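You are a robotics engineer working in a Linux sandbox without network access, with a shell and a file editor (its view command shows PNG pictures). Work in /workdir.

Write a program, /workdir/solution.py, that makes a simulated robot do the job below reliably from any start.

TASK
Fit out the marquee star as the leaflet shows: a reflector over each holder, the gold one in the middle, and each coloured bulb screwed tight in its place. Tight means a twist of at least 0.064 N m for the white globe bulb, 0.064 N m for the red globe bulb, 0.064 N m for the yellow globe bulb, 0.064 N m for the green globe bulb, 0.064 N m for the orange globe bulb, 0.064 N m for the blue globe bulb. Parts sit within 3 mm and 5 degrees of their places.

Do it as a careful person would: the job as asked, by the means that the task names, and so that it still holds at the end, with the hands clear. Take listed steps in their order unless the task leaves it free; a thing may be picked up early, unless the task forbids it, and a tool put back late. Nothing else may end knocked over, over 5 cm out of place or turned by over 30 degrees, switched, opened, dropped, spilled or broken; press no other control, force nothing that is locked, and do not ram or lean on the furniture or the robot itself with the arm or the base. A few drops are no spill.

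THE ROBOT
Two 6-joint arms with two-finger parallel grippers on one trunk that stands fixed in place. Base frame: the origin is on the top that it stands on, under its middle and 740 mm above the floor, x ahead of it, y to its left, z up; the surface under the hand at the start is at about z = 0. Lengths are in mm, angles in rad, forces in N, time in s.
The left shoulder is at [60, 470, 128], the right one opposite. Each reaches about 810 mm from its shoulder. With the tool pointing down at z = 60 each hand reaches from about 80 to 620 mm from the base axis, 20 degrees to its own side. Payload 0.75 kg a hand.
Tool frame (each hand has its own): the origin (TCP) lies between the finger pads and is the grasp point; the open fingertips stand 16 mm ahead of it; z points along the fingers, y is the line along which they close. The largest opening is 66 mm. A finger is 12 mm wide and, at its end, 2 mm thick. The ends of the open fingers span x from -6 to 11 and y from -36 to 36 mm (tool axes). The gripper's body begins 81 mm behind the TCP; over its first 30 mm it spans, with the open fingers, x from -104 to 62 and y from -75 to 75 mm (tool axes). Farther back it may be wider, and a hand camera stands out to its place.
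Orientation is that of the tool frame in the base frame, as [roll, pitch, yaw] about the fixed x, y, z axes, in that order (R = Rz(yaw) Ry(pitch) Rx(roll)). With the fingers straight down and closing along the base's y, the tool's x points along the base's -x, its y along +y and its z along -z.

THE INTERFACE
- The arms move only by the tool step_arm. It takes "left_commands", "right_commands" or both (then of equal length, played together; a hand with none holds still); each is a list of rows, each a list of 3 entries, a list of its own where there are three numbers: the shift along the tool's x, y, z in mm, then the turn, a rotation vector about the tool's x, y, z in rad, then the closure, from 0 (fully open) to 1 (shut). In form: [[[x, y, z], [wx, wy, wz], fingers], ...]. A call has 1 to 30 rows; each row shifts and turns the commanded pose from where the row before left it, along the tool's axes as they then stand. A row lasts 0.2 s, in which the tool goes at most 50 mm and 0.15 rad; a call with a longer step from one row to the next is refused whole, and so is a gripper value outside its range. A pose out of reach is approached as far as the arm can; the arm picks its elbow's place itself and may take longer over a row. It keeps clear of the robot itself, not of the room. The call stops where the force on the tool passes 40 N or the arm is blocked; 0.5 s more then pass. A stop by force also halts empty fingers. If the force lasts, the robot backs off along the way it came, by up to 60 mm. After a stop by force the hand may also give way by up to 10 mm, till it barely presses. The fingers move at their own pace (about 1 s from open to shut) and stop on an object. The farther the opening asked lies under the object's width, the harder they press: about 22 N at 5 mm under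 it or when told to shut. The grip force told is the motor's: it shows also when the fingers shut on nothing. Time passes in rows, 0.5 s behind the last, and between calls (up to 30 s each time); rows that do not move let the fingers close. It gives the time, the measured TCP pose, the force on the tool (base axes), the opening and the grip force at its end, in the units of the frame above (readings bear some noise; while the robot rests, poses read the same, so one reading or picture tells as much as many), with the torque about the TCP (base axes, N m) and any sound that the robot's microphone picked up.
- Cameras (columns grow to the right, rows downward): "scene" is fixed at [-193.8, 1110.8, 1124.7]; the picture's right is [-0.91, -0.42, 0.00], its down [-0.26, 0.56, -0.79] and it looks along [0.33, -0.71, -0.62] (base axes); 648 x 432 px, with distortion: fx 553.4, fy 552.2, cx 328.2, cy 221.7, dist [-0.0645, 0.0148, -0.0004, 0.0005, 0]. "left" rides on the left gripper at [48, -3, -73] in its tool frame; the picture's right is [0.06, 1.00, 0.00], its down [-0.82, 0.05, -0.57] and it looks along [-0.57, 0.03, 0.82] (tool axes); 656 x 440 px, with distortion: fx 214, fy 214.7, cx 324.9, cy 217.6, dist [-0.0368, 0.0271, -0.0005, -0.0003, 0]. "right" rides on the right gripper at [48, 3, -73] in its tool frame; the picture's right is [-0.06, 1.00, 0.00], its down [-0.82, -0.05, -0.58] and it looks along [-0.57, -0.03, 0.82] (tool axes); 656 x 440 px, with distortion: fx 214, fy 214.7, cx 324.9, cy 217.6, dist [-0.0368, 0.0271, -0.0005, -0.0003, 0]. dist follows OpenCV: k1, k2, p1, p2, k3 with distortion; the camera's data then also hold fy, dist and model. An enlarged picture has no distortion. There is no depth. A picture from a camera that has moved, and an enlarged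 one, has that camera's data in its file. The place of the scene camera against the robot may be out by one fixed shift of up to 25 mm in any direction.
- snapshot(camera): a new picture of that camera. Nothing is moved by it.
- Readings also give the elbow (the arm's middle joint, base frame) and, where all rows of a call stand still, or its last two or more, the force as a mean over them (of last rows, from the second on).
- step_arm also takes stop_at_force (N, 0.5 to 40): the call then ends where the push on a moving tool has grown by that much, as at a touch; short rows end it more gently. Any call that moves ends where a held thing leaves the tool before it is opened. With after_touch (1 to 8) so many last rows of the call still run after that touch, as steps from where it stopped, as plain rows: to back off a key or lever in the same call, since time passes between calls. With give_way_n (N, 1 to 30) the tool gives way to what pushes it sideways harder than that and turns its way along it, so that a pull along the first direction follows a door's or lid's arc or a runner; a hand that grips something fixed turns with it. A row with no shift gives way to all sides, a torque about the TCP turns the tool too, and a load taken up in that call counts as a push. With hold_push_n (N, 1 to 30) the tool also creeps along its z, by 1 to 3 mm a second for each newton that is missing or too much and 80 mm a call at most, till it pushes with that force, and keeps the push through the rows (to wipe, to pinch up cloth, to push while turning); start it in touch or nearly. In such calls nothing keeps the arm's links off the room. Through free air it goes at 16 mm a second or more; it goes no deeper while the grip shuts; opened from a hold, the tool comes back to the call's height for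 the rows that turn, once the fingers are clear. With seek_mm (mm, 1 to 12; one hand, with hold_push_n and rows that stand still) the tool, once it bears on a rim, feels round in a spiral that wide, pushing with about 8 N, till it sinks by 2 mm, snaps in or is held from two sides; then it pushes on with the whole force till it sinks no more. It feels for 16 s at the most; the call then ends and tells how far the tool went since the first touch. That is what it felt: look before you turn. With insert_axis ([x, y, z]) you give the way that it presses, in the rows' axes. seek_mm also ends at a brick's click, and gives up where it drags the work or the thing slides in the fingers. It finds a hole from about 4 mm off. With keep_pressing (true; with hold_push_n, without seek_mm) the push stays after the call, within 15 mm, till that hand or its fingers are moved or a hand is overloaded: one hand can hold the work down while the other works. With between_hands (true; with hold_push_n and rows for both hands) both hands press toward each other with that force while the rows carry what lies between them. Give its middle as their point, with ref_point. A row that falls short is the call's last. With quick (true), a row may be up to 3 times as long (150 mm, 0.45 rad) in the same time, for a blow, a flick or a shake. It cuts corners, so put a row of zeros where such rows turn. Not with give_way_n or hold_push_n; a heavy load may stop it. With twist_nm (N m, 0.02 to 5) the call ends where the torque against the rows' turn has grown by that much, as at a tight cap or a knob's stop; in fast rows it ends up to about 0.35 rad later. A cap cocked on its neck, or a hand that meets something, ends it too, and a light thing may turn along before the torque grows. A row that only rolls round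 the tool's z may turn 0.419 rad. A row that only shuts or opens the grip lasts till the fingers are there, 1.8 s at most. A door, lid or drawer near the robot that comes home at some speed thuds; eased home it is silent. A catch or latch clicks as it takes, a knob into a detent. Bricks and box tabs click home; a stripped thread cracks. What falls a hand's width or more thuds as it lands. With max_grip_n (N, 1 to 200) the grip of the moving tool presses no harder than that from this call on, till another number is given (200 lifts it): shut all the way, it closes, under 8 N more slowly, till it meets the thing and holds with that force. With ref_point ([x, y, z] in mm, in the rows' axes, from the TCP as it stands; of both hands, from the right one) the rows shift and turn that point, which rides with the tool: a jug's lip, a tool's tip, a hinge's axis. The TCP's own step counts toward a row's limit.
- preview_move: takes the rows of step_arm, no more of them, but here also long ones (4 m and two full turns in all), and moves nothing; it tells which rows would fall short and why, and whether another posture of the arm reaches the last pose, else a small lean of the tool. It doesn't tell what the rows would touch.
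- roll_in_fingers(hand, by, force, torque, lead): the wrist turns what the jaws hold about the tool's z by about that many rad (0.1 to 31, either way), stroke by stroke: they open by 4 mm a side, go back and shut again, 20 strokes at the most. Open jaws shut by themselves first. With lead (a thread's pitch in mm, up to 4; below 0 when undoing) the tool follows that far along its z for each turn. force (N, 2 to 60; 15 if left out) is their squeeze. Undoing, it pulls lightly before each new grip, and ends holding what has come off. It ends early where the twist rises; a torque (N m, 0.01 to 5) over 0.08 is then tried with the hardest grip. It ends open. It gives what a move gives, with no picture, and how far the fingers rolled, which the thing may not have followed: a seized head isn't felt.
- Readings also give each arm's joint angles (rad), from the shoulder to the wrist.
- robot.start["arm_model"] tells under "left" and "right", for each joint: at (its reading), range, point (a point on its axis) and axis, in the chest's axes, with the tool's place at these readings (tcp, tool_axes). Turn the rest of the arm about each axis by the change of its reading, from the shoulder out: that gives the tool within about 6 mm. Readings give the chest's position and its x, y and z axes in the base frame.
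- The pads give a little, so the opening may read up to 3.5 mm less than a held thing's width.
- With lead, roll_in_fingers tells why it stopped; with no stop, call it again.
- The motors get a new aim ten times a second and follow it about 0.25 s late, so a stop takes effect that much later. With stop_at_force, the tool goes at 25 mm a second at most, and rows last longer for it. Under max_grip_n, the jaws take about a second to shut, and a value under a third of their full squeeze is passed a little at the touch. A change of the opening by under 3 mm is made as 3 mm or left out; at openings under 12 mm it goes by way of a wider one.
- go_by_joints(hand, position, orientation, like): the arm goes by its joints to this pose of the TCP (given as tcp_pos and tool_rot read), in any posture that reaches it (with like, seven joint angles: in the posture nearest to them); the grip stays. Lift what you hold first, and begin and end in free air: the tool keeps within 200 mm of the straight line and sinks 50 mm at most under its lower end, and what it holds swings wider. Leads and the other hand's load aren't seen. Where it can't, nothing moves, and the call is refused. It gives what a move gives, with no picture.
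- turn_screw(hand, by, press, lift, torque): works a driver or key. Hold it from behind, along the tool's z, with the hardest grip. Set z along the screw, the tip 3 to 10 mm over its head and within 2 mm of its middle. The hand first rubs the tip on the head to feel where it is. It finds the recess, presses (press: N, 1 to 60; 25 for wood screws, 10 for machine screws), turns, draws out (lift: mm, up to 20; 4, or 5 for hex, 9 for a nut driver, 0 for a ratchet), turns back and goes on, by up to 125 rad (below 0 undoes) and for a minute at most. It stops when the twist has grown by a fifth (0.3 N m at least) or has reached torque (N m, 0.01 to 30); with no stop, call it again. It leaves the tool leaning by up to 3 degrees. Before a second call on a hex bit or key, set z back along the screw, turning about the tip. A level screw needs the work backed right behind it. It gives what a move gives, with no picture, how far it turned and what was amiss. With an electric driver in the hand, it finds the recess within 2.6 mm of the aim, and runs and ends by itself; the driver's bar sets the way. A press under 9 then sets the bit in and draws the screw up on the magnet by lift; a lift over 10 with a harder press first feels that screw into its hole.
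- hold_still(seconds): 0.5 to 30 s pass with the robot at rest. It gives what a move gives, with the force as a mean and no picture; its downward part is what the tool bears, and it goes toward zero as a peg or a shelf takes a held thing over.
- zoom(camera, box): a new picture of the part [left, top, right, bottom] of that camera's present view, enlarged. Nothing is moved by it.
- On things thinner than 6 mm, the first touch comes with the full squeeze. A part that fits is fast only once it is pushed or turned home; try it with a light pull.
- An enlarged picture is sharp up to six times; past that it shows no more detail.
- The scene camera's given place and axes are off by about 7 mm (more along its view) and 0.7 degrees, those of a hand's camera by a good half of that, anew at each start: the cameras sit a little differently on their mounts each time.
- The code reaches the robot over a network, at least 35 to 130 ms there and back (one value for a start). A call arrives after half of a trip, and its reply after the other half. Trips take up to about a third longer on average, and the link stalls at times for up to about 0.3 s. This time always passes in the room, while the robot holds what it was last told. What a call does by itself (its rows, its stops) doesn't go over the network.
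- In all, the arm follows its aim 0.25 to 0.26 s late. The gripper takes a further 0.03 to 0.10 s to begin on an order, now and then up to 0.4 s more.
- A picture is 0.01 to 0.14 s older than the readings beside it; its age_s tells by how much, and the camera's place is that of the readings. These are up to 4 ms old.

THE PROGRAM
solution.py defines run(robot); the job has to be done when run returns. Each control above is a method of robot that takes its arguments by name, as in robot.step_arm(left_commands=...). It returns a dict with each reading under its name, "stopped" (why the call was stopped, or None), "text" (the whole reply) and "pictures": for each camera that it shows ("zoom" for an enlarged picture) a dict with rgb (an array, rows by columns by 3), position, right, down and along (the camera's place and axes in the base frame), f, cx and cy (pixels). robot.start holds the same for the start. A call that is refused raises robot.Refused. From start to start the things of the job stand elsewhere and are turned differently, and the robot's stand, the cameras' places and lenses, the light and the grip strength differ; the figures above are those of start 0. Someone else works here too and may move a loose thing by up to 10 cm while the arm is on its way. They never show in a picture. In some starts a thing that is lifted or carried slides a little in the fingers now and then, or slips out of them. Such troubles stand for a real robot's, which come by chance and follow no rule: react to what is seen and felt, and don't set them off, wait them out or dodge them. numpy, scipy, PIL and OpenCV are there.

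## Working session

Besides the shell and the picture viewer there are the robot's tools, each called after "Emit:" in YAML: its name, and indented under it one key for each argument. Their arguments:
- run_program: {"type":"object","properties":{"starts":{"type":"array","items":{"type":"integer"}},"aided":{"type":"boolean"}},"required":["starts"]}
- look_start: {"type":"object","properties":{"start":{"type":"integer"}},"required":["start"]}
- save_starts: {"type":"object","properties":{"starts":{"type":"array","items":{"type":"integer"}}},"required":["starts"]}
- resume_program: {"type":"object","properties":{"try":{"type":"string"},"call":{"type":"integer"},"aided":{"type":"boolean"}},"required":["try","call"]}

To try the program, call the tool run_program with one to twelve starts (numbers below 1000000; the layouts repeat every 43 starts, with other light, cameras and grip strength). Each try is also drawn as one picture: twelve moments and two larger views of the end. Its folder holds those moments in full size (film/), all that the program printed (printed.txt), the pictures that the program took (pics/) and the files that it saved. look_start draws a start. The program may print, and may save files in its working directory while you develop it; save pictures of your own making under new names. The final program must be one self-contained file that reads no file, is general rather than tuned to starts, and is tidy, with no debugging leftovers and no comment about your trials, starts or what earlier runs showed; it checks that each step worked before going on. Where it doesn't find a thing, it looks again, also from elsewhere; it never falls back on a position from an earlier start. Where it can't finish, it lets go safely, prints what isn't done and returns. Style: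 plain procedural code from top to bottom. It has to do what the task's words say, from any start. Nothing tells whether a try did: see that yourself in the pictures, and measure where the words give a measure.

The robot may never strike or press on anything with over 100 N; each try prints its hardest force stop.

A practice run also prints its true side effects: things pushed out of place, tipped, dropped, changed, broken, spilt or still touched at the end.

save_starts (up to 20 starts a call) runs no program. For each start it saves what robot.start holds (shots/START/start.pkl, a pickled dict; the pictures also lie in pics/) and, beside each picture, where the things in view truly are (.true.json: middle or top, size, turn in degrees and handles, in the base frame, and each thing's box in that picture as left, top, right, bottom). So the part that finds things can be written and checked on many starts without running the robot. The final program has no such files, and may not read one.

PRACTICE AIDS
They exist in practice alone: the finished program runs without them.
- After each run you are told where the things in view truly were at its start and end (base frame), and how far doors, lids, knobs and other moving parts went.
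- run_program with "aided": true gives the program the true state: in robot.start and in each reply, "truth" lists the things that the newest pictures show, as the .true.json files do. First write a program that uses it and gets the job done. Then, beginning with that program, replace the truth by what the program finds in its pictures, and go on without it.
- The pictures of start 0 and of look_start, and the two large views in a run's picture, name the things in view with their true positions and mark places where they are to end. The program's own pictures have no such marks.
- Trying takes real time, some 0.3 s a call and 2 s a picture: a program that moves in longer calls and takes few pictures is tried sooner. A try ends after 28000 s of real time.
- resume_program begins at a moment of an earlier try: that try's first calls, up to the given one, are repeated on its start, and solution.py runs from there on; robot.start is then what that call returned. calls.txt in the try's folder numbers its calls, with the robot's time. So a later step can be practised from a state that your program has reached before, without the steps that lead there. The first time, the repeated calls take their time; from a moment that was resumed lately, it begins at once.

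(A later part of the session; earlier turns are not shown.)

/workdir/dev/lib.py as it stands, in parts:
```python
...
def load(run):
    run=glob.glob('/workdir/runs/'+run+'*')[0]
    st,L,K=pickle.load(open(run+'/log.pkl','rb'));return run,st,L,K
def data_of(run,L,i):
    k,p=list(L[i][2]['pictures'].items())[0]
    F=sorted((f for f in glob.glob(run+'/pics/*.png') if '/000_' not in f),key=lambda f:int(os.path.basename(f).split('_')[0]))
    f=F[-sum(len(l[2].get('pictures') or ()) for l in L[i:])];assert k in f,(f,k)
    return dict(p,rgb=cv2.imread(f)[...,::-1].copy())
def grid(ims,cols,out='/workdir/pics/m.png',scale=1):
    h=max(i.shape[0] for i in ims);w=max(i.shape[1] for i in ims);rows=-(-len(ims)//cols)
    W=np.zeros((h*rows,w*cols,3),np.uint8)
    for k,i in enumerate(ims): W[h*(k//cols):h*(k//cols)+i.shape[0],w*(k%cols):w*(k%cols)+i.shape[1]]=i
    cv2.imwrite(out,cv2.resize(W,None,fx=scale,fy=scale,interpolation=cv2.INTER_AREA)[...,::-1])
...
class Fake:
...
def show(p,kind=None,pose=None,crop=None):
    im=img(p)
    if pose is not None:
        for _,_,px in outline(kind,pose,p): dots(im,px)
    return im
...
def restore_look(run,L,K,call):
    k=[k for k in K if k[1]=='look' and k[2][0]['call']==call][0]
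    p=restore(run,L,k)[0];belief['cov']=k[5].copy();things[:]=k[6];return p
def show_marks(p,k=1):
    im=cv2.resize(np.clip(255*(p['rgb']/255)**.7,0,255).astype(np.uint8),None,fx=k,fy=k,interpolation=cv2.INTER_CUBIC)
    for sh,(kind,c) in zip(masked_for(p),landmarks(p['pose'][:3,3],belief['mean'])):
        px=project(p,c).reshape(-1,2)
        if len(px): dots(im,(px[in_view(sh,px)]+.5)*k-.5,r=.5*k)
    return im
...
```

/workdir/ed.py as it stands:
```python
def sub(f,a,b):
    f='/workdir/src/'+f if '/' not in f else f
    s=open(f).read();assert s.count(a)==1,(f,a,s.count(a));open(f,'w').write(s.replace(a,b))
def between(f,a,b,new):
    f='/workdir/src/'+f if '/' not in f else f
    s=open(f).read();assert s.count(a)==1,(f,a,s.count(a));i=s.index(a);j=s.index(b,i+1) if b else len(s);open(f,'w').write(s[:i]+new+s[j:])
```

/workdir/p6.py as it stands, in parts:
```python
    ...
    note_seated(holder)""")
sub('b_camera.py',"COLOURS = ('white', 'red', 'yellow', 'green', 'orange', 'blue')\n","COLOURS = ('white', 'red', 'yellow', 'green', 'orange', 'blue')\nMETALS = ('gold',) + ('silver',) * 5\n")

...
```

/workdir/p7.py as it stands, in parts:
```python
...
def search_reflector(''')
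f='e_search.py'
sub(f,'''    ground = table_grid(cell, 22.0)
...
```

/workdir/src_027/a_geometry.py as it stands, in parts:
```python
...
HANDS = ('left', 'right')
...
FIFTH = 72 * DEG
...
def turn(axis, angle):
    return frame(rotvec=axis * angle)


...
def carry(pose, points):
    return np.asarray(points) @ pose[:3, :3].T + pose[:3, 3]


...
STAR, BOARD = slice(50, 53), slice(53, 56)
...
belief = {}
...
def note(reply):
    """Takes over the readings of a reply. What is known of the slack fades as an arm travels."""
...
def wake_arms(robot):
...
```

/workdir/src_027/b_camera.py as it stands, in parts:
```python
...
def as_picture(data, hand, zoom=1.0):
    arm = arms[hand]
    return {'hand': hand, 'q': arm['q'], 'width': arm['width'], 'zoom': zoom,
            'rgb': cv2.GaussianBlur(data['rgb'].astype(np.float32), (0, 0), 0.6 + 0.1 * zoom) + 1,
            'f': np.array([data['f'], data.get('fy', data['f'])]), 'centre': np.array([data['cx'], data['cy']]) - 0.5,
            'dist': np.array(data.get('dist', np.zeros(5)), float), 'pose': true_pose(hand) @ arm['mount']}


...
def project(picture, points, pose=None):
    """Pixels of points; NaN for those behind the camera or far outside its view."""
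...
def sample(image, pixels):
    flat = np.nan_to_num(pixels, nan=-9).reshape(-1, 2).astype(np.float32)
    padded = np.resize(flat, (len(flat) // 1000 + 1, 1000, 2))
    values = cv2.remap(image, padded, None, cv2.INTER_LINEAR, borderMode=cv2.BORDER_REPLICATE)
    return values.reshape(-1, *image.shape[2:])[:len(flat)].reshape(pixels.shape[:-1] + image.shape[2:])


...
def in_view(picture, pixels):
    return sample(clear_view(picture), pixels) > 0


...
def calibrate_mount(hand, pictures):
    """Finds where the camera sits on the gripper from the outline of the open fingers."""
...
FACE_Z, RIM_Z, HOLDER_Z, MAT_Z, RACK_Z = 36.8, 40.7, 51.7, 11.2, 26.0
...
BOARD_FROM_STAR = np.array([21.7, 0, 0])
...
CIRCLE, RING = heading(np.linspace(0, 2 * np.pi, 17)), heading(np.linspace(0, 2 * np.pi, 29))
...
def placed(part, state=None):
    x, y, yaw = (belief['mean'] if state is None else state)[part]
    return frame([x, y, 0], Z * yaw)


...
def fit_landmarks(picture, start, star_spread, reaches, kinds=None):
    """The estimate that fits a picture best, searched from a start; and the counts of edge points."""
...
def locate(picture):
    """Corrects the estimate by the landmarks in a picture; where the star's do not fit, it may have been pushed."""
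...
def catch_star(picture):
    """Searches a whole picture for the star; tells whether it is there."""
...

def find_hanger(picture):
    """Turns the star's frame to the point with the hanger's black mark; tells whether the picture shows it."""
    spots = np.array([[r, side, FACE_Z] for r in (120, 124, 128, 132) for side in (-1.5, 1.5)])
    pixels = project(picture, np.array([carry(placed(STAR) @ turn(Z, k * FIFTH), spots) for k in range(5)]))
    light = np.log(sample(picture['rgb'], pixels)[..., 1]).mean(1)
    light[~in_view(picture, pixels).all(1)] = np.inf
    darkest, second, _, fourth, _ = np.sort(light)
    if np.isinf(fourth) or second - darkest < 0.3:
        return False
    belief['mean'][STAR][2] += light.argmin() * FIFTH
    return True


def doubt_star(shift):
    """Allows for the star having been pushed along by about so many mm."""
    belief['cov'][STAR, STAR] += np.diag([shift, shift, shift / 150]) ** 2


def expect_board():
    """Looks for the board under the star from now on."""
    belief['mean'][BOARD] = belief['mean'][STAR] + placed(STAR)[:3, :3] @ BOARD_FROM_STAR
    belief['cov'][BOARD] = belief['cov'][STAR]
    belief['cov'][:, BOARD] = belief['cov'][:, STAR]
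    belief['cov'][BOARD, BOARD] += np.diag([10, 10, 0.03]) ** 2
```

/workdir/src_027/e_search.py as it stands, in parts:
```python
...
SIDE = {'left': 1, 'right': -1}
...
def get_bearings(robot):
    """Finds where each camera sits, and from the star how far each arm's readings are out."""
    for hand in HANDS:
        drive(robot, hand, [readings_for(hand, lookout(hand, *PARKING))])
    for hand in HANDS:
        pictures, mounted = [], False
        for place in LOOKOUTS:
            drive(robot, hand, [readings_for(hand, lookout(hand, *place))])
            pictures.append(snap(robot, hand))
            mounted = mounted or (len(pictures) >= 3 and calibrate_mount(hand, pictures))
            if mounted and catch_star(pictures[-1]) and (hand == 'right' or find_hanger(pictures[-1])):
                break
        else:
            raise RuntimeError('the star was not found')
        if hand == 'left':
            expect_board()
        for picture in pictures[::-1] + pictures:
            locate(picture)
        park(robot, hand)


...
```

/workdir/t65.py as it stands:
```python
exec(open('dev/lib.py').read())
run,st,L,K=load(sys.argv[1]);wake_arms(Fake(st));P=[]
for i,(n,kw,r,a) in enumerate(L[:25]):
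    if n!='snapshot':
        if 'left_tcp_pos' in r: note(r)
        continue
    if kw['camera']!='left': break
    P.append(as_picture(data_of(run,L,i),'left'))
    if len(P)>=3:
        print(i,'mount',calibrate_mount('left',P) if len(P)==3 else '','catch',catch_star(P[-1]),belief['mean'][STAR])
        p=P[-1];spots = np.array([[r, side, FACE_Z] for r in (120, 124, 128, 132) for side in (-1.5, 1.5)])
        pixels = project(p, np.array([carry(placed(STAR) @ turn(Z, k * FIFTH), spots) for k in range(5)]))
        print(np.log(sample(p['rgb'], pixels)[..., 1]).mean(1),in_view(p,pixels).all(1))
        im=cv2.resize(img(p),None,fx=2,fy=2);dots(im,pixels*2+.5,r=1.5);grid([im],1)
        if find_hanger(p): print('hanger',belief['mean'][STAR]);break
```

```bash
cd /workdir; ls runs | tr '\n' ' '; python3 t65.py 028_start13; cat dev/harness.py
```

```text
002_start1 004_start2 005_start0 006_start2 006_start8 007_start8 008_start1 008_start3 008_start4 008_start5 009_start0 009_start5 009_start6 010_start0 010_start5 010_start6 011_start5 012_start0 012_start14 012_start23 012_start5 012_start6 013_start17 014_start17 015_start17 016_start0 016_start11 016_start14 016_start20 016_start26 016_start29 016_start5 016_start6 016_start7 016_start9 017_start14 017_start17 017_start5 018_start5 019_start17 019_start5 020_start14 020_start17 020_start5 021_start17 022_start0 022_start14 022_start17 022_start23 022_start4 022_start5 023_start4 024_start0 024_start14 024_start23 024_start6 025_start1 026_start1 027_start0 027_start14 027_start16 027_start6 028_start10 028_start11 028_start12 028_start13 028_start15 028_start18 028_start2 028_start3 028_start44 028_start7 028_start8 028_start9 9 mount True catch True [347.95 -48.18   0.02]
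[4.1  5.05 5.38 5.36 5.37] [False  True  True  True  True]
hanger [347.95 -48.18   1.28]


import pickle as _pickle, time as _time, traceback as _tb
np.set_printoptions(precision=2, suppress=True, linewidth=220)
_OUT = open('out.txt', 'w')
_LOG = []
_KEEP = []
def say(*a):
    print('[%d %.0f]' % (len(_LOG), arms['left']['reply']['time'] if arms.get('left', {}).get('reply') else 0), *a, file=_OUT, flush=True)
def keep(*a): _KEEP.append((len(_LOG),) + a)
def checkpoint(name, extra=None):
    slim = {h: {k: ({a: b for a, b in v.items() if a != 'pictures'} if k == 'reply' else v) for k, v in arms[h].items()} for h in arms}
    _pickle.dump((belief, slim, things, extra), open('cp_%s.pkl' % name, 'wb')); say('CHECKPOINT', name, 'after call', len(_LOG))
def resume(robot, path):
    b, a, t, extra = _pickle.load(open('/workdir/runs/' + path + '.pkl', 'rb'))
    belief.update(b); arms.update(a); things[:] = t
    return extra
class _Rec:
    def __init__(s, r): s._r = r; s.start = r.start; s.Refused = r.Refused
    def __getattr__(s, name):
        def call(**kw):
            r = getattr(s._r, name)(**kw)
            slim = dict(r)
            if r.get('pictures'): slim['pictures'] = {k: {a: b for a, b in p.items() if a != 'rgb'} for k, p in r['pictures'].items()}
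            _LOG.append((name, kw, slim, {h: np.array(arms[h].get('aim', np.zeros(6))) for h in arms}))
            if r.get('stopped'): say('STOPPED', name, r['stopped'])
            return r
        return call
_run = run
def run(robot):
    try: _run(_Rec(robot))
    except Exception: say(_tb.format_exc()); print('CRASH', _tb.format_exc()[-300:])
    _pickle.dump((robot.start, _LOG, _KEEP), open('log.pkl', 'wb'))
```

View /workdir/pics/m.png

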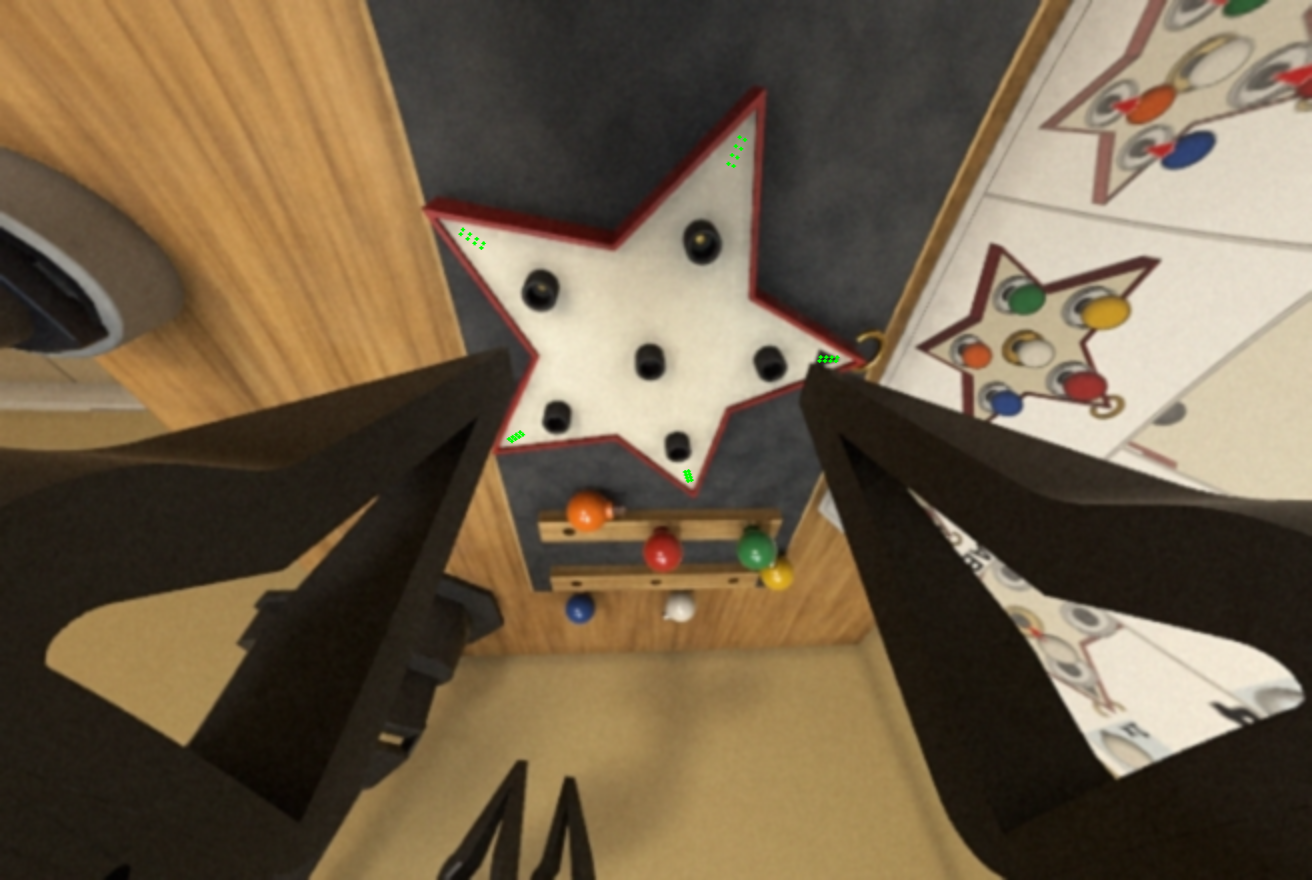

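```bash
cd /workdir; cat > p8.py <<'EOF'
from ed import *
between('b_camera.py','def find_hanger(picture):','def doubt_star(shift):','''def expect_board():
    """Looks for the board under the star from now on."""
    belief['mean'][BOARD] = belief['mean'][STAR] + placed(STAR)[:3, :3] @ BOARD_FROM_STAR
    belief['cov'][BOARD] = belief['cov'][STAR]
    belief['cov'][:, BOARD] = belief['cov'][:, STAR]
    belief['cov'][BOARD, BOARD] += np.diag([10, 10, 0.03]) ** 2


def find_hanger(picture):
    """Turns the star's frame to the point with the hanger's black mark; tells whether mark and board both show."""
    spots = np.array([[r, side, FACE_Z] for r in (104, 108, 120, 124, 128, 132) for side in (-1.5, 1.5)])
    pixels = project(picture, np.array([carry(placed(STAR) @ turn(Z, k * FIFTH), spots) for k in range(5)]))
    light = np.log(sample(picture['rgb'], pixels)[..., 1])
    contrast = (light[:, :4].mean(1) - light[:, 4:].mean(1)) * in_view(picture, pixels).all(1)
    say('hanger contrast', contrast)  # DEV
    if contrast.max() < 0.55:
        return False
    before = {name: value.copy() for name, value in belief.items()}
    belief['mean'][STAR][2] += contrast.argmax() * FIFTH
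    expect_board()
    found, shown = fit_landmarks(picture, belief['mean'], 0.1, (20, 9, 4))[1][3:].sum(0)
    say('board', found, shown)  # DEV
    if found < 0.35 * shown:
        belief.update(before)
    return found >= 0.35 * shown


''')
between('b_camera.py','def expect_board():\n    """Looks for the board under the star from now on."""\n    belief[\'mean\'][BOARD] = belief[\'mean\'][STAR] + placed(STAR)[:3, :3] @ BOARD_FROM_STAR\n    belief[\'cov\'][BOARD] = belief[\'cov\'][STAR]\n    belief[\'cov\'][:, BOARD] = belief[\'cov\'][:, STAR]\n    belief[\'cov\'][BOARD, BOARD] += np.diag([10, 10, 0.03]) ** 2\n\n\ndef find','def find_hanger','def expect_board():\n    """Looks for the board under the star from now on."""\n    belief[\'mean\'][BOARD] = belief[\'mean\'][STAR] + placed(STAR)[:3, :3] @ BOARD_FROM_STAR\n    belief[\'cov\'][BOARD] = belief[\'cov\'][STAR]\n    belief[\'cov\'][:, BOARD] = belief[\'cov\'][:, STAR]\n    belief[\'cov\'][BOARD, BOARD] += np.diag([10, 10, 0.03]) ** 2\n\n\n')
s=open('src/b_camera.py').read();i=s.rindex('\n\ndef expect_board');open('src/b_camera.py','w').write(s[:i])
sub('e_search.py',"        if hand == 'left':\n            expect_board()\n","")
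EOF
python3 p8.py; tail -36 src/b_camera.py
cat > t65.py <<'EOF'
exec(open('dev/lib.py').read())
def say(*a): print('   ',*a,end='')
for name in sys.argv[1:]:
    run,st,L,K=load(name);wake_arms(Fake(st));P=[]
    for i,(n,kw,r,a) in enumerate(L[:25]):
        if n!='snapshot':
            if 'left_tcp_pos' in r: note(r)
            continue
        if kw['camera']!='left': break
        P.append(as_picture(data_of(run,L,i),'left'))
        if len(P)>=3:
            print(name,i,'mount',calibrate_mount('left',P) if len(P)==3 else '','catch',catch_star(P[-1]),end='')
            b={k:v.copy() for k,v in belief.items()}
            ok=find_hanger(P[-1]);print(' ->',ok,belief['mean'][STAR],end='')
            wrong=[]
            for k in range(1,5):
                belief.update({k:v.copy() for k,v in b.items()});belief['mean'][STAR][2]+=k*FIFTH;expect_board()
                f,s=fit_landmarks(P[-1],belief['mean'],.1,(20,9,4))[1][3:].sum(0);wrong.append('%d/%d'%(f,s))
            print('  turned',*wrong)
            belief.update(b)
            if ok: break
EOF
python3 t65.py $(cd runs; ls -d 027* 028* 024* 022* 016*)
```

```text
        return False
    belief.update(estimate)
    picture['pose'] = camera_pose(picture)
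    return True


def expect_board():
    """Looks for the board under the star from now on."""
    belief['mean'][BOARD] = belief['mean'][STAR] + placed(STAR)[:3, :3] @ BOARD_FROM_STAR
    belief['cov'][BOARD] = belief['cov'][STAR]
    belief['cov'][:, BOARD] = belief['cov'][:, STAR]
    belief['cov'][BOARD, BOARD] += np.diag([10, 10, 0.03]) ** 2


def find_hanger(picture):
    """Turns the star's frame to the point with the hanger's black mark; tells whether mark and board both show."""
    spots = np.array([[r, side, FACE_Z] for r in (104, 108, 120, 124, 128, 132) for side in (-1.5, 1.5)])
    pixels = project(picture, np.array([carry(placed(STAR) @ turn(Z, k * FIFTH), spots) for k in range(5)]))
    light = np.log(sample(picture['rgb'], pixels)[..., 1])
    contrast = (light[:, :4].mean(1) - light[:, 4:].mean(1)) * in_view(picture, pixels).all(1)
    say('hanger contrast', contrast)  # DEV
    if contrast.max() < 0.55:
        return False
    before = {name: value.copy() for name, value in belief.items()}
    belief['mean'][STAR][2] += contrast.argmax() * FIFTH
    expect_board()
    found, shown = fit_landmarks(picture, belief['mean'], 0.1, (20, 9, 4))[1][3:].sum(0)
    say('board', found, shown)  # DEV
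    if found < 0.35 * shown:
        belief.update(before)
    return found >= 0.35 * shown


def doubt_star(shift):
    """Allows for the star having been pushed along by about so many mm."""
    belief['cov'][STAR, STAR] += np.diag([shift, shift, shift / 150]) ** 2
016_start0 9 mount True catch True    hanger contrast [ 0.    0.08  0.01  0.   -0.4 ] -> False [351.4  -43.25   0.  ]  turned 0/167 4/122 1/143 1/160
016_start0 11 mount  catch True    hanger contrast [ 0.    0.04  0.01  0.   -0.27] -> False [350.51 -42.46   0.01]  turned 1/156 3/182 1/107 2/235
016_start0 13 mount  catch True    hanger contrast [ 0.98  0.15  0.04 -0.26 -0.03]    board 147 306 -> True [351.43 -43.22   0.01]  turned 0/234 9/132 2/146 2/132
016_start11 9 mount True catch True    hanger contrast [ 0.86  0.07  0.01  0.08 -0.3 ]    board 111 304 -> True [350.94 -52.63   0.03]  turned 1/173 3/122 2/133 2/168
016_start14 9 mount True catch True    hanger contrast [ 1.14  0.05  0.02  0.04 -0.55]    board 133 300 -> True [353.65 -49.65   0.05]  turned 0/182 3/124 2/133 1/185
016_start20 9 mount True catch True    hanger contrast [ 0.    0.04  0.03  0.05 -0.31] -> False [361.54 -36.45   0.03]  turned 0/163 1/124 1/133 1/166
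016_start20 11 mount  catch True    hanger contrast [ 0.    0.05  0.01  0.03 -0.13] -> False [359.22 -35.57   0.02]  turned 1/146 3/168 1/105 2/228
016_start20 13 mount  catch True    hanger contrast [ 0.92  0.12  0.04 -0.18 -0.03]    board 120 297 -> True [359.64 -37.23   0.01]  turned 1/227 5/132 1/134 1/155
016_start26 9 mount True catch True    hanger contrast [ 0.    0.02  0.02  0.04 -0.44] -> False [349.97 -46.46  -0.02]  turned 0/175 1/122 2/132 1/180
016_start26 11 mount  catch True    hanger contrast [ 0.    0.05  0.01  0.02 -0.28] -> False [350.39 -44.95  -0.01]  turned 1/162 4/186 1/109 1/216
016_start26 13 mount  catch True    hanger contrast [ 1.01  0.17 -0.   -0.3  -0.02]    board 129 308 -> True [350.78 -44.96  -0.01]  turned 0/232 6/133 2/130 3/154
016_start29 9 mount True catch True    hanger contrast [ 0.    0.05  0.02  0.   -0.53] -> False [337.69 -55.55  -0.04]  turned 3/186 3/119 2/136 1/184
016_start5 9 mount True catch True    hanger contrast [ 0.    0.04  0.01  0.05 -0.43] -> False [341.13 -48.55  -0.02]  turned 0/168 4/124 0/136 2/188
016_start5 11 mount  catch True    hanger contrast [ 0.    0.04  0.04  0.   -0.28] -> False [342.63 -48.83  -0.01]  turned 1/159 0/187 2/106 1/229
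016_start5 13 mount  catch True    hanger contrast [ 0.96  0.17 -0.   -0.34 -0.02]    board 131 311 -> True [343.01 -48.99  -0.01]  turned 0/223 6/143 1/139 1/142
016_start6 9 mount True catch True    hanger contrast [ 0.91  0.    0.02  0.   -0.1 ]    board 125 300 -> True [316.13 -42.19  -0.  ]  turned 2/192 3/109 0/93 1/128
016_start7 9 mount True catch True    hanger contrast [ 0.    0.04  0.02  0.01 -0.34] -> False [344.7  -45.94   0.01]  turned 0/160 2/134 2/151 1/168
016_start7 11 mount  catch True    hanger contrast [ 0.    0.03  0.02  0.   -0.2 ] -> False [341.51 -45.52  -0.  ]  turned 1/152 3/183 0/105 2/224
016_start7 13 mount  catch True    hanger contrast [ 0.86  0.17 -0.   -0.25 -0.01]    board 107 305 -> True [340.76 -47.61  -0.01]  turned 1/225 5/133 1/132 2/138
016_start9 9 mount True catch True    hanger contrast [ 1.14  0.05  0.01  0.   -0.54]    board 130 302 -> True [358.97 -40.8   -0.  ]  turned 1/182 4/118 1/137 1/163
022_start0 9 mount True catch True    hanger contrast [ 0.    0.07  0.01  0.   -0.42] -> False [351.18 -42.66   0.01]  turned 0/166 4/122 1/140 4/161
022_start0 11 mount  catch True    hanger contrast [ 0.    0.04  0.01  0.   -0.28] -> False [351.41 -41.66   0.01]  turned 1/156 3/181 0/107 2/233
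022_start0 13 mount  catch True    hanger contrast [ 0.94  0.13  0.04 -0.27 -0.01]    board 147 304 -> True [352.49 -43.43   0.01]  turned 0/232 5/131 1/146 2/139
022_start14 9 mount True catch True    hanger contrast [ 1.13  0.04  0.02  0.03 -0.53]    board 135 300 -> True [353.51 -49.55   0.05]  turned 1/177 4/124 3/130 1/189
022_start17 9 mount True catch True    hanger contrast [ 0.85  0.04  0.02  0.   -0.29]    board 100 305 -> False [351.12 -46.29  -0.  ]  turned 0/165 1/122 2/135 2/174
022_start23 9 mount True catch True    hanger contrast [ 0.    0.04  0.03  0.05 -0.37] -> False [350.16 -45.97  -0.01]  turned 0/164 4/125 2/128 2/188
022_start23 11 mount  catch True    hanger contrast [ 0.    0.04  0.02  0.05 -0.29] -> False [351.89 -45.29   0.  ]  turned 1/154 2/181 2/106 2/225
022_start23 13 mount  catch True    hanger contrast [ 0.98  0.12 -0.   -0.25 -0.  ]    board 139 301 -> True [352.64 -45.76   0.  ]  turned 1/230 7/138 0/140 2/169
022_start4 9 mount True catch True    hanger contrast [ 0.    0.    0.    0.   -0.15] -> False [352.66 -41.91   0.03]  turned 2/162 1/119 1/142 1/159
022_start4 11 mount  catch True    hanger contrast [ 0.    0.   -0.    0.   -0.11] -> False [348.61 -42.87   0.01]  turned 1/150 2/169 0/105 2/221
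022_start4 13 mount  catch True    hanger contrast [ 0.56  0.06 -0.   -0.08 -0.  ]    board 96 303 -> False [350.81 -42.65   0.02]  turned 0/220 2/130 1/128 1/135
022_start5 9 mount True catch True    hanger contrast [ 0.    0.03  0.01  0.   -0.44] -> False [341.21 -48.73  -0.02]  turned 0/168 2/124 2/136 2/187
022_start5 11 mount  catch True    hanger contrast [ 0.    0.05  0.04  0.   -0.28] -> False [342.45 -48.94  -0.01]  turned 1/159 0/187 2/106 1/230
022_start5 13 mount  catch True    hanger contrast [ 0.95  0.15 -0.   -0.36 -0.04]    board 128 311 -> True [343.18 -49.71  -0.01]  turned 1/223 6/140 1/136 1/144
024_start0 9 mount True catch True    hanger contrast [ 0.    0.07  0.01  0.   -0.41] -> False [351.22 -43.15   0.  ]  turned 0/166 6/122 0/139 3/160
024_start0 11 mount  catch True    hanger contrast [ 0.    0.05  0.01  0.02 -0.25] -> False [350.63 -42.4    0.01]  turned 1/156 3/184 1/106 2/239
024_start0 13 mount  catch True    hanger contrast [ 0.96  0.14  0.03 -0.34 -0.02]    board 151 306 -> True [351.62 -43.16   0.01]  turned 0/233 5/131 2/143 2/133
024_start14 9 mount True catch True    hanger contrast [ 1.14  0.05  0.01  0.04 -0.54]    board 131 300 -> True [352.84 -49.68   0.05]  turned 0/177 2/124 3/131 2/186
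024_start23 9 mount True catch True    hanger contrast [ 0.    0.04  0.03  0.06 -0.36] -> False [350.33 -45.86  -0.01]  turned 0/161 3/125 0/129 2/186
024_start23 11 mount  catch True    hanger contrast [ 0.    0.05  0.02  0.02 -0.22] -> False [350.35 -45.27  -0.  ]  turned 1/153 2/186 2/107 1/233
024_start23 13 mount  catch True    hanger contrast [ 0.98  0.12 -0.   -0.29 -0.01]    board 139 302 -> True [351.35 -45.88  -0.  ]  turned 1/225 7/137 1/136 2/170
024_start6 9 mount True catch True    hanger contrast [ 0.92  0.01  0.02  0.   -0.11]    board 140 302 -> True [315.94 -42.17  -0.  ]  turned 3/191 4/108 1/93 1/129
027_start0 9 mount True catch True    hanger contrast [ 0.    0.07  0.02  0.   -0.44] -> False [351.08 -42.52   0.01]  turned 0/165 3/120 1/142 1/159
027_start0 11 mount  catch True    hanger contrast [ 0.    0.04  0.01  0.02 -0.27] -> False [351.78 -41.83   0.01]  turned 1/156 3/184 0/106 2/239
027_start0 13 mount  catch True    hanger contrast [ 0.96  0.14  0.03 -0.33 -0.03]    board 146 304 -> True [352.51 -42.54   0.01]  turned 1/229 6/131 1/144 1/138
027_start14 9 mount True catch True    hanger contrast [ 1.11  0.04  0.01  0.05 -0.52]    board 134 300 -> True [353.22 -50.09   0.05]  turned 0/181 3/124 2/130 2/185
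027_start16 9 mount True catch True    hanger contrast [ 0.88  0.05  0.03  0.06 -0.33]    board 34 304 -> False [354.4  -46.3    0.07]  turned 2/187 0/125 0/148 1/184
027_start6 9 mount True catch True    hanger contrast [ 0.91 -0.01  0.02  0.   -0.12]    board 142 303 -> True [316.26 -42.56  -0.01]  turned 4/192 4/112 1/93 1/130
028_start10 9 mount True catch True    hanger contrast [ 0.    0.03  0.    0.05 -0.58] -> False [346.4  -38.68   0.01]  turned 0/169 3/129 0/143 1/176
028_start10 11 mount  catch True    hanger contrast [ 0.    0.04  0.02  0.04 -0.35] -> False [346.35 -38.29   0.01]  turned 2/157 2/177 1/105 1/218
028_start10 13 mount  catch True    hanger contrast [ 1.14  0.14 -0.   -0.68 -0.03]    board 152 304 -> True [347.43 -41.35   0.01]  turned 0/227 4/131 1/122 2/161
028_start11 9 mount True catch True    hanger contrast [ 0.86  0.06  0.03  0.04 -0.36]    board 113 306 -> True [351.13 -51.34   0.03]  turned 0/171 2/120 2/130 2/167
028_start12 9 mount True catch True    hanger contrast [ 0.    0.04  0.    0.03 -0.45] -> False [348.8  -49.78   0.  ]  turned 0/160 4/120 1/129 0/167
028_start12 11 mount  catch True    hanger contrast [ 0.    0.04  0.04 -0.   -0.35] -> False [347.61 -50.35  -0.  ]  turned 1/155 3/182 4/105 1/223
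028_start12 13 mount  catch True    hanger contrast [ 1.03  0.14 -0.   -0.37 -0.02]    board 141 304 -> True [348.19 -51.05  -0.  ]  turned 1/214 6/136 0/122 0/153
028_start13 9 mount True catch True    hanger contrast [ 0.    0.04  0.02  0.05 -0.68] -> False [347.95 -48.18   0.02]  turned 0/168 5/123 0/139 0/168
028_start15 9 mount True catch True    hanger contrast [ 0.    0.05  0.02  0.03 -0.4 ] -> False [356.5  -44.47   0.02]  turned 0/151 1/122 1/125 1/164
028_start15 11 mount  catch True    hanger contrast [ 0.    0.02  0.02 -0.   -0.3 ] -> False [354.07 -44.16   0.01]  turned 1/147 2/151 1/105 1/213
028_start15 13 mount  catch True    hanger contrast [ 1.1   0.14 -0.   -0.33 -0.01]    board 106 301 -> True [354.72 -44.05   0.01]  turned 2/205 6/136 0/113 2/170
028_start18 9 mount True catch True    hanger contrast [ 0.84  0.05  0.01  0.05 -0.28]    board 97 297 -> False [364.84 -42.92   0.04]  turned 0/201 2/121 1/134 2/193
028_start2 9 mount True catch True    hanger contrast [ 0.    0.04  0.02  0.05 -0.33] -> False [347.22 -45.93  -0.02]  turned 11/165 0/123 0/131 0/187
028_start2 11 mount  catch True    hanger contrast [ 0.    0.03  0.02 -0.01 -0.2 ] -> False [349.02 -46.41  -0.01]  turned 8/157 3/184 0/109 0/226
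028_start2 13 mount  catch True    hanger contrast [ 0.94  0.16 -0.   -0.33 -0.02]    board 28 306 -> False [349.9  -47.38  -0.01]  turned 0/223 4/134 0/131 0/153
028_start3 9 mount True catch True    hanger contrast [ 1.06  0.03 -0.    0.   -0.54]    board 117 302 -> True [371.22 -45.91   0.03]  turned 0/214 2/120 1/130 2/183
028_start44 9 mount True catch True    hanger contrast [ 0.    0.01  0.01  0.   -0.6 ] -> False [349.   -40.18  -0.05]  turned 0/172 3/133 1/129 1/164
028_start44 11 mount  catch True    hanger contrast [ 0.    0.04  0.    0.02 -0.34] -> False [358.03 -36.43   0.01]  turned 1/158 3/172 1/107 2/208
028_start44 13 mount  catch True    hanger contrast [ 1.12  0.02 -0.   -0.32 -0.06]    board 133 298 -> True [358.16 -37.94   0.01]  turned 0/219 5/135 1/122 1/167
028_start7 9 mount True catch True    hanger contrast [ 0.    0.05  0.02  0.03 -0.38] -> False [344.18 -45.79   0.01]  turned 1/158 1/132 1/151 1/170
028_start7 11 mount  catch True    hanger contrast [ 0.    0.05  0.02  0.   -0.23] -> False [341.37 -45.06   0.  ]  turned 1/153 2/187 1/105 1/228
028_start7 13 mount  catch True    hanger contrast [ 0.85  0.16 -0.   -0.3  -0.02]    board 107 304 -> True [340.45 -46.99  -0.01]  turned 1/219 5/135 1/128 1/139
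028_start8 9 mount True catch True    hanger contrast [ 0.    0.04  0.03  0.   -0.41] -> False [346.91 -35.95  -0.  ]  turned 0/160 4/152 3/149 1/172
028_start8 11 mount  catch True    hanger contrast [ 0.    0.06 -0.01  0.02 -0.23] -> False [348.48 -34.17   0.02]  turned 1/147 2/185 4/102 1/246
028_start8 13 mount  catch True    hanger contrast [ 0.95  0.11  0.04 -0.3  -0.03]    board 123 296 -> True [350.8  -37.19   0.01]  turned 1/228 6/131 1/141 1/143
028_start9 9 mount True catch True    hanger contrast [ 1.14  0.06  0.01  0.   -0.61]    board 132 303 -> True [358.69 -39.83  -0.  ]  turned 0/183 4/118 2/133 2/163
```

```bash
cd /workdir; cat > t66.py <<'EOF'
exec(open('dev/lib.py').read())
ims=[]
for name in sys.argv[1:]:
    run,st,L,K=load(name);wake_arms(Fake(st))
    looks=[k for k in K if k[1]=='look']
    k=looks[4];p=restore_look(run,L,K,k[2][0]['call']);c=locate(p);print(name,c.ravel())
    ims.append(show_marks(p))
    rgb=p['rgb']
    for nm,pts in (('mat',[[0,-160,11],[-120,-160,11],[100,-267,11],[-100,-267,11]]),('wood',[[-200,-300,0],[0,-440,0],[-100,-440,0]]),('rack',[[48,-214,26],[-48,-320,26]])):
        print('  ',nm,sample(rgb,project(p,carry(placed(BOARD),pts))).round().tolist())
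grid(ims,2)
EOF
python3 t66.py 027_start16 028_start2 022_start4 028_start9; grep -h "look" runs/027_start16/out.txt | head -12
```

```text
027_start16 [ 89 159  67  78   0   0 129 174  22  66  61  68]
   mat [[174.0, 44.0, 30.0], [40.0, 33.0, 24.0], [78.0, 75.0, 74.0], [71.0, 71.0, 69.0]]
   wood [[190.0, 140.0, 83.0], [167.0, 118.0, 68.0], [180.0, 132.0, 80.0]]
   rack [[201.0, 157.0, 99.0], [185.0, 144.0, 89.0]]
028_start2 [ 96 160  55  78   0   0  16 177   3  67  51  69]
   mat [[101.0, 63.0, 53.0], [122.0, 81.0, 55.0], [71.0, 67.0, 60.0], [66.0, 63.0, 57.0]]
   wood [[179.0, 125.0, 67.0], [154.0, 106.0, 55.0], [166.0, 117.0, 63.0]]
   rack [[174.0, 131.0, 74.0], [174.0, 129.0, 71.0]]
022_start4 [116 158  66  78   0   0  96 176  34  66  71  71]
   mat [[99.0, 26.0, 13.0], [38.0, 31.0, 21.0], [77.0, 73.0, 68.0], [71.0, 68.0, 64.0]]
   wood [[185.0, 131.0, 73.0], [158.0, 110.0, 60.0], [164.0, 116.0, 65.0]]
   rack [[201.0, 154.0, 91.0], [177.0, 132.0, 76.0]]
028_start9 [ 98 160  64  78   0   0 108 176  18  65  34  68]
   mat [[123.0, 76.0, 67.0], [42.0, 34.0, 25.0], [80.0, 77.0, 73.0], [73.0, 70.0, 68.0]]
   wood [[198.0, 144.0, 84.0], [178.0, 126.0, 70.0], [185.0, 136.0, 79.0]]
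   rack [[202.0, 156.0, 95.0], [192.0, 146.0, 87.0]]
[20 26] look left 19 [ 58 113  39  72   0   0   1 166   2  96   0 102]
[22 29] look left 21 [ 77 160  56  78   0   0  10 177   1  96   1 102]
[24 31] look left 23 [ 36  83  33  48   0   0  11 146   6  94   1 102]
[26 34] look right 25 [ 67 113  59  69   0   0 132 169   7  72  55  68]
[28 36] look right 27 [ 89 159  67  78   0   0 129 174  22  66  61  68]
[30 38] look right 29 [ 28  74  16  29   0   0 108 151  27  73  64  68]
[32 41] look right 31 [ 50 133  43  69   0   0  68 132  16  46  48  51]
[34 43] look right 33 [ 65 160  50  78   0   0 111 184  35  83  83 102]
[36 45] look right 35 [ 62 160  46  78   0   0 104 150  13  56  41  59]
[38 66] look left 37 [ 0  0  0  0  0  0  0 26  0  0  0  0]
[43 71] look left 42 [ 0  0  0  0  0  0  0 21  0  0  0  0]
[46 76] look left 45 [54 55 17 20  0  0  3 58  1 37  0 17]
```

View /workdir/pics/m.png

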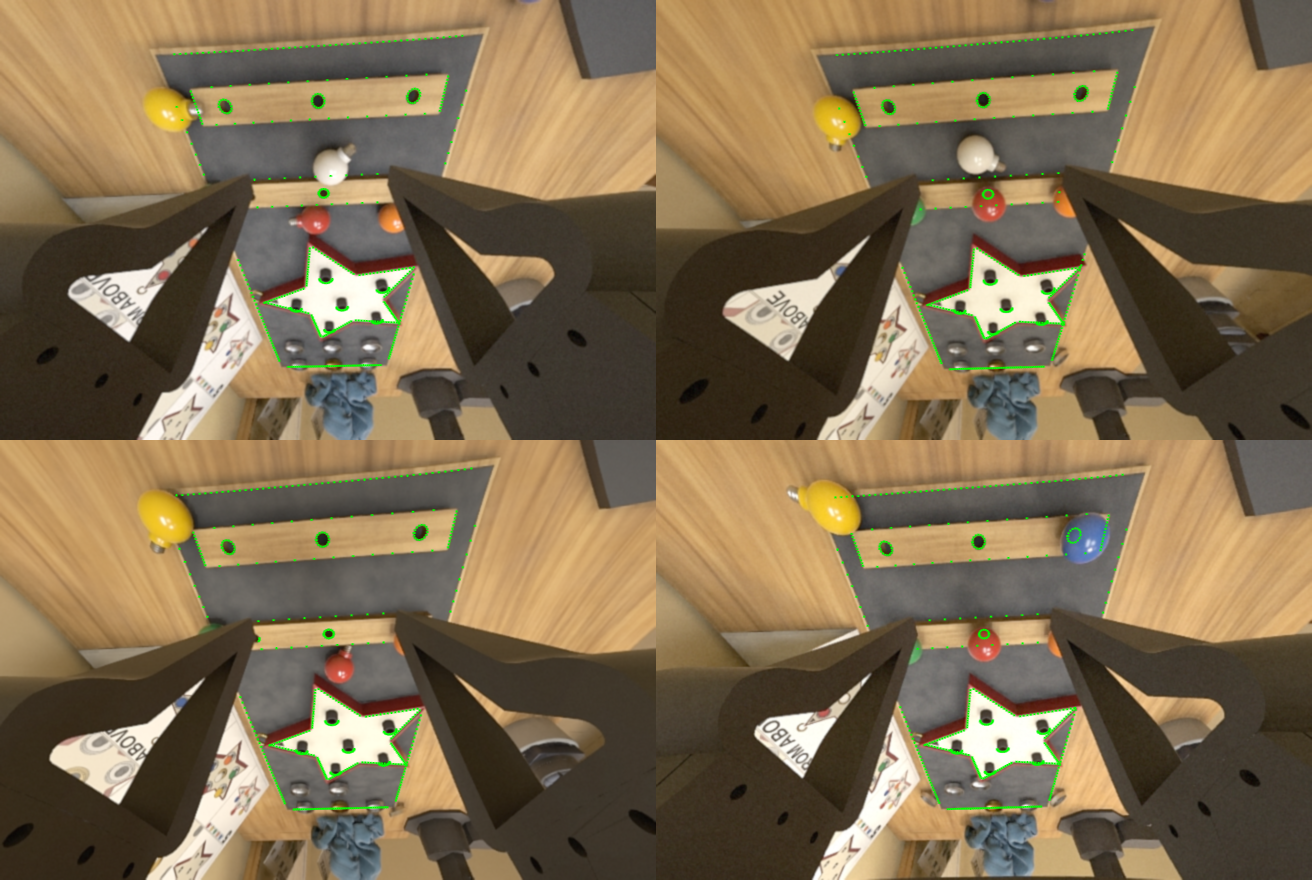

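```bash
cd /workdir; cat > t66.py <<'EOF'
exec(open('dev/lib.py').read())
for name in sys.argv[1:]:
    run,st,L,K=load(name);wake_arms(Fake(st))
    looks=[k for k in K if k[1]=='look']
    for hand in HANDS:
        k=[k for k in looks if k[2][0]['hand']==hand][1];p=restore_look(run,L,K,k[2][0]['call']);c=locate(p)
        rgb=p['rgb'];out=[];s=SIDE[hand]
        def med(pts,pose):
            px=project(p,carry(pose,pts));v=sample(rgb,px)[in_view(p,px)];return np.median(v,0)
        g=lambda xs,ys,z:np.array([[x,y,z] for x in xs for y in ys])
        mat=med(g(np.arange(-140,141,10),s*np.r_[170:190:5,250:290:5,345:360:5],11),placed(BOARD))
        wood=med(g(np.arange(-200,140,10),s*np.r_[375:420:5],0),placed(BOARD))
        face=med(np.vstack([CIRCLE*40,CIRCLE*50])+Z*FACE_Z,placed(STAR))
        print('%-12s %-5s'%(name,hand),'mat',mat.round(),'r/b %.2f g/b %.2f'%(mat[0]/mat[2],mat[1]/mat[2]),'wood',wood.round(),'r/b %.2f r/g %.2f'%(wood[0]/wood[2],wood[0]/wood[1]),'face',face.round(),'r/b %.2f'%(face[0]/face[2]),c[3:].ravel())
EOF
python3 t66.py $(cd runs; ls -d 027* 028_start{2,3,7,8,9,10,11,12,15,18,44} 022_start{4,5,17,23} 016_start{20,26,29})
```

```text
Traceback (most recent call last):
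  File "/workdir/t66.py", line 6, in <module>
    k=[k for k in looks if k[2][0]['hand']==hand][1];p=restore_look(run,L,K,k[2][0]['call']);c=locate(p)
      ~~~~~~~~~~~~~~~~~~~~~~~~~~~~~~~~~~~~~~~~~~~^^^
IndexError: list index out of range
```

```bash
cd /workdir; python3 t66.py $(cd runs; ls -d 027* 028_start{2,3,7,8,9,10,11,12,15,18,44} 022_start{4,5,17,23} )
```

```text
022_start17  left  mat [65. 63. 60.] r/b 1.09 g/b 1.06 wood [171. 124.  70.] r/b 2.46 r/g 1.38 face [237. 231. 208.] r/b 1.14 [ 59 176  22  96  14 102]
022_start17  right mat [59. 56. 51.] r/b 1.17 g/b 1.10 wood [124.  84.  49.] r/b 2.51 r/g 1.47 face [237. 225. 196.] r/b 1.21 [ 59 177   1  66   8  72]
022_start23  left  mat [54. 54. 53.] r/b 1.02 g/b 1.01 wood [146. 106.  63.] r/b 2.32 r/g 1.37 face [216. 210. 189.] r/b 1.14 [101 178  14  96  15 102]
022_start23  right mat [59. 56. 54.] r/b 1.08 g/b 1.03 wood [128.  90.  52.] r/b 2.48 r/g 1.43 face [235. 226. 205.] r/b 1.14 [126 176  32  66  47  75]
022_start4   left  mat [116. 112. 104.] r/b 1.12 g/b 1.08 wood [255. 194. 110.] r/b 2.31 r/g 1.32 face [256. 256. 255.] r/b 1.00 [ 47 175  12  96   2 102]
022_start4   right mat [68. 65. 60.] r/b 1.14 g/b 1.08 wood [146. 101.  56.] r/b 2.60 r/g 1.44 face [256. 253. 220.] r/b 1.16 [ 96 176  34  66  71  71]
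022_start5   left  mat [63. 64. 64.] r/b 0.98 g/b 1.00 wood [158. 119.  70.] r/b 2.24 r/g 1.32 face [245. 243. 221.] r/b 1.11 [ 96 176  25  96  20 102]
022_start5   right mat [54. 52. 50.] r/b 1.08 g/b 1.04 wood [121.  85.  50.] r/b 2.41 r/g 1.41 face [233. 220. 198.] r/b 1.18 [128 178  34  66  58  76]
027_start0   left  mat [76. 75. 72.] r/b 1.07 g/b 1.05 wood [187. 138.  79.] r/b 2.38 r/g 1.36 face [256. 256. 244.] r/b 1.05 [ 76 176  26  96  14 102]
027_start0   right mat [65. 66. 63.] r/b 1.03 g/b 1.04 wood [133.  99.  57.] r/b 2.31 r/g 1.34 face [244. 246. 226.] r/b 1.08 [144 177  31  66  65  79]
027_start14  left  mat [70. 71. 69.] r/b 1.02 g/b 1.03 wood [175. 131.  76.] r/b 2.29 r/g 1.33 face [256. 255. 238.] r/b 1.07 [102 176  41  96  15 102]
027_start14  right mat [73. 74. 71.] r/b 1.02 g/b 1.03 wood [159. 118.  70.] r/b 2.29 r/g 1.35 face [255. 255. 250.] r/b 1.02 [149 174  27  64  27  68]
027_start16  left  mat [67. 62. 57.] r/b 1.17 g/b 1.08 wood [171. 118.  65.] r/b 2.61 r/g 1.45 face [256. 235. 202.] r/b 1.26 [ 10 177   1  96   1 102]
027_start16  right mat [69. 66. 64.] r/b 1.07 g/b 1.02 wood [155. 110.  66.] r/b 2.34 r/g 1.40 face [255. 254. 236.] r/b 1.08 [129 174  22  66  61  68]
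027_start6   left  mat [67. 65. 62.] r/b 1.07 g/b 1.05 wood [165. 120.  68.] r/b 2.41 r/g 1.38 face [255. 250. 220.] r/b 1.16 [ 80 176  24  96   6 102]
027_start6   right mat [55. 55. 51.] r/b 1.09 g/b 1.09 wood [109.  80.  46.] r/b 2.39 r/g 1.36 face [213. 210. 184.] r/b 1.16 [121 178  32  67  53  75]
028_start10  left  mat [58. 57. 56.] r/b 1.03 g/b 1.01 wood [148. 108.  63.] r/b 2.34 r/g 1.37 face [231. 221. 199.] r/b 1.16 [109 179  32  96  12 102]
028_start10  right mat [56. 55. 52.] r/b 1.07 g/b 1.05 wood [116.  82.  51.] r/b 2.25 r/g 1.41 face [229. 219. 196.] r/b 1.17 [127 177  29  66  72  80]
028_start11  left  mat [68. 67. 67.] r/b 1.02 g/b 1.01 wood [172. 125.  75.] r/b 2.29 r/g 1.37 face [256. 253. 230.] r/b 1.11 [ 95 178  19  96   1 102]
028_start11  right mat [58. 55. 53.] r/b 1.10 g/b 1.04 wood [132.  90.  52.] r/b 2.55 r/g 1.47 face [236. 220. 196.] r/b 1.20 [ 91 175  15  66  32  75]
028_start12  left  mat [66. 66. 63.] r/b 1.04 g/b 1.04 wood [167. 124.  71.] r/b 2.36 r/g 1.35 face [245. 241. 217.] r/b 1.13 [103 177  30  96  24 102]
028_start12  right mat [72. 70. 65.] r/b 1.11 g/b 1.08 wood [143. 106.  62.] r/b 2.31 r/g 1.34 face [255. 255. 230.] r/b 1.11 [ 98 177   9  67  32  72]
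028_start15  left  mat [57. 56. 54.] r/b 1.06 g/b 1.05 wood [147. 107.  60.] r/b 2.43 r/g 1.37 face [220. 215. 188.] r/b 1.17 [ 97 178  29  96  26 102]
028_start15  right mat [63. 62. 59.] r/b 1.07 g/b 1.06 wood [140. 100.  57.] r/b 2.47 r/g 1.40 face [255. 253. 222.] r/b 1.15 [144 176  22  66  28  73]
028_start18  left  mat [62. 63. 59.] r/b 1.05 g/b 1.06 wood [157. 117.  66.] r/b 2.37 r/g 1.35 face [237. 232. 206.] r/b 1.15 [ 78 175   8  96  15 102]
028_start18  right mat [65. 62. 58.] r/b 1.12 g/b 1.08 wood [127.  91.  52.] r/b 2.42 r/g 1.40 face [255. 246. 215.] r/b 1.19 [ 91 176  18  66  46  68]
028_start2   left  mat [73. 65. 58.] r/b 1.25 g/b 1.11 wood [184. 123.  65.] r/b 2.82 r/g 1.50 face [256. 245. 208.] r/b 1.23 [  0 178   1  96  17 102]
028_start2   right mat [65. 61. 54.] r/b 1.20 g/b 1.13 wood [139.  94.  49.] r/b 2.82 r/g 1.48 face [252. 239. 202.] r/b 1.25 [ 16 177   3  67  51  69]
028_start3   left  mat [65. 65. 62.] r/b 1.04 g/b 1.03 wood [164. 120.  70.] r/b 2.35 r/g 1.37 face [252. 243. 216.] r/b 1.17 [100 177  27  96  22 102]
028_start3   right mat [61. 60. 57.] r/b 1.06 g/b 1.05 wood [134.  98.  58.] r/b 2.32 r/g 1.37 face [240. 233. 206.] r/b 1.17 [143 178  30  68  43  85]
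028_start44  left  mat [66. 65. 62.] r/b 1.06 g/b 1.05 wood [181. 133.  76.] r/b 2.39 r/g 1.36 face [232. 227. 204.] r/b 1.14 [104 178  31  96  11 102]
028_start44  right mat [63. 61. 58.] r/b 1.10 g/b 1.06 wood [144. 103.  59.] r/b 2.45 r/g 1.39 face [240. 233. 210.] r/b 1.14 [117 177  33  65  45  68]
028_start7   left  mat [67. 66. 63.] r/b 1.05 g/b 1.04 wood [166. 120.  69.] r/b 2.39 r/g 1.38 face [256. 251. 223.] r/b 1.15 [ 77 175  25  96  19 102]
028_start7   right mat [50. 50. 46.] r/b 1.09 g/b 1.07 wood [122.  87.  51.] r/b 2.40 r/g 1.40 face [206. 200. 177.] r/b 1.16 [141 174  32  71  27  72]
028_start8   left  mat [55. 59. 61.] r/b 0.90 g/b 0.96 wood [149. 117.  72.] r/b 2.07 r/g 1.28 face [219. 225. 213.] r/b 1.03 [107 175  37  96  22 102]
028_start8   right mat [63. 63. 61.] r/b 1.03 g/b 1.03 wood [134.  97.  58.] r/b 2.31 r/g 1.38 face [253. 247. 225.] r/b 1.13 [125 177  31  66  43  70]
028_start9   left  mat [82. 80. 77.] r/b 1.06 g/b 1.04 wood [209. 154.  89.] r/b 2.34 r/g 1.36 face [255. 255. 255.] r/b 1.00 [107 173  28  96  22 102]
028_start9   right mat [73. 70. 66.] r/b 1.11 g/b 1.06 wood [159. 111.  63.] r/b 2.51 r/g 1.43 face [255. 255. 244.] r/b 1.05 [108 176  18  65  34  68]
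```

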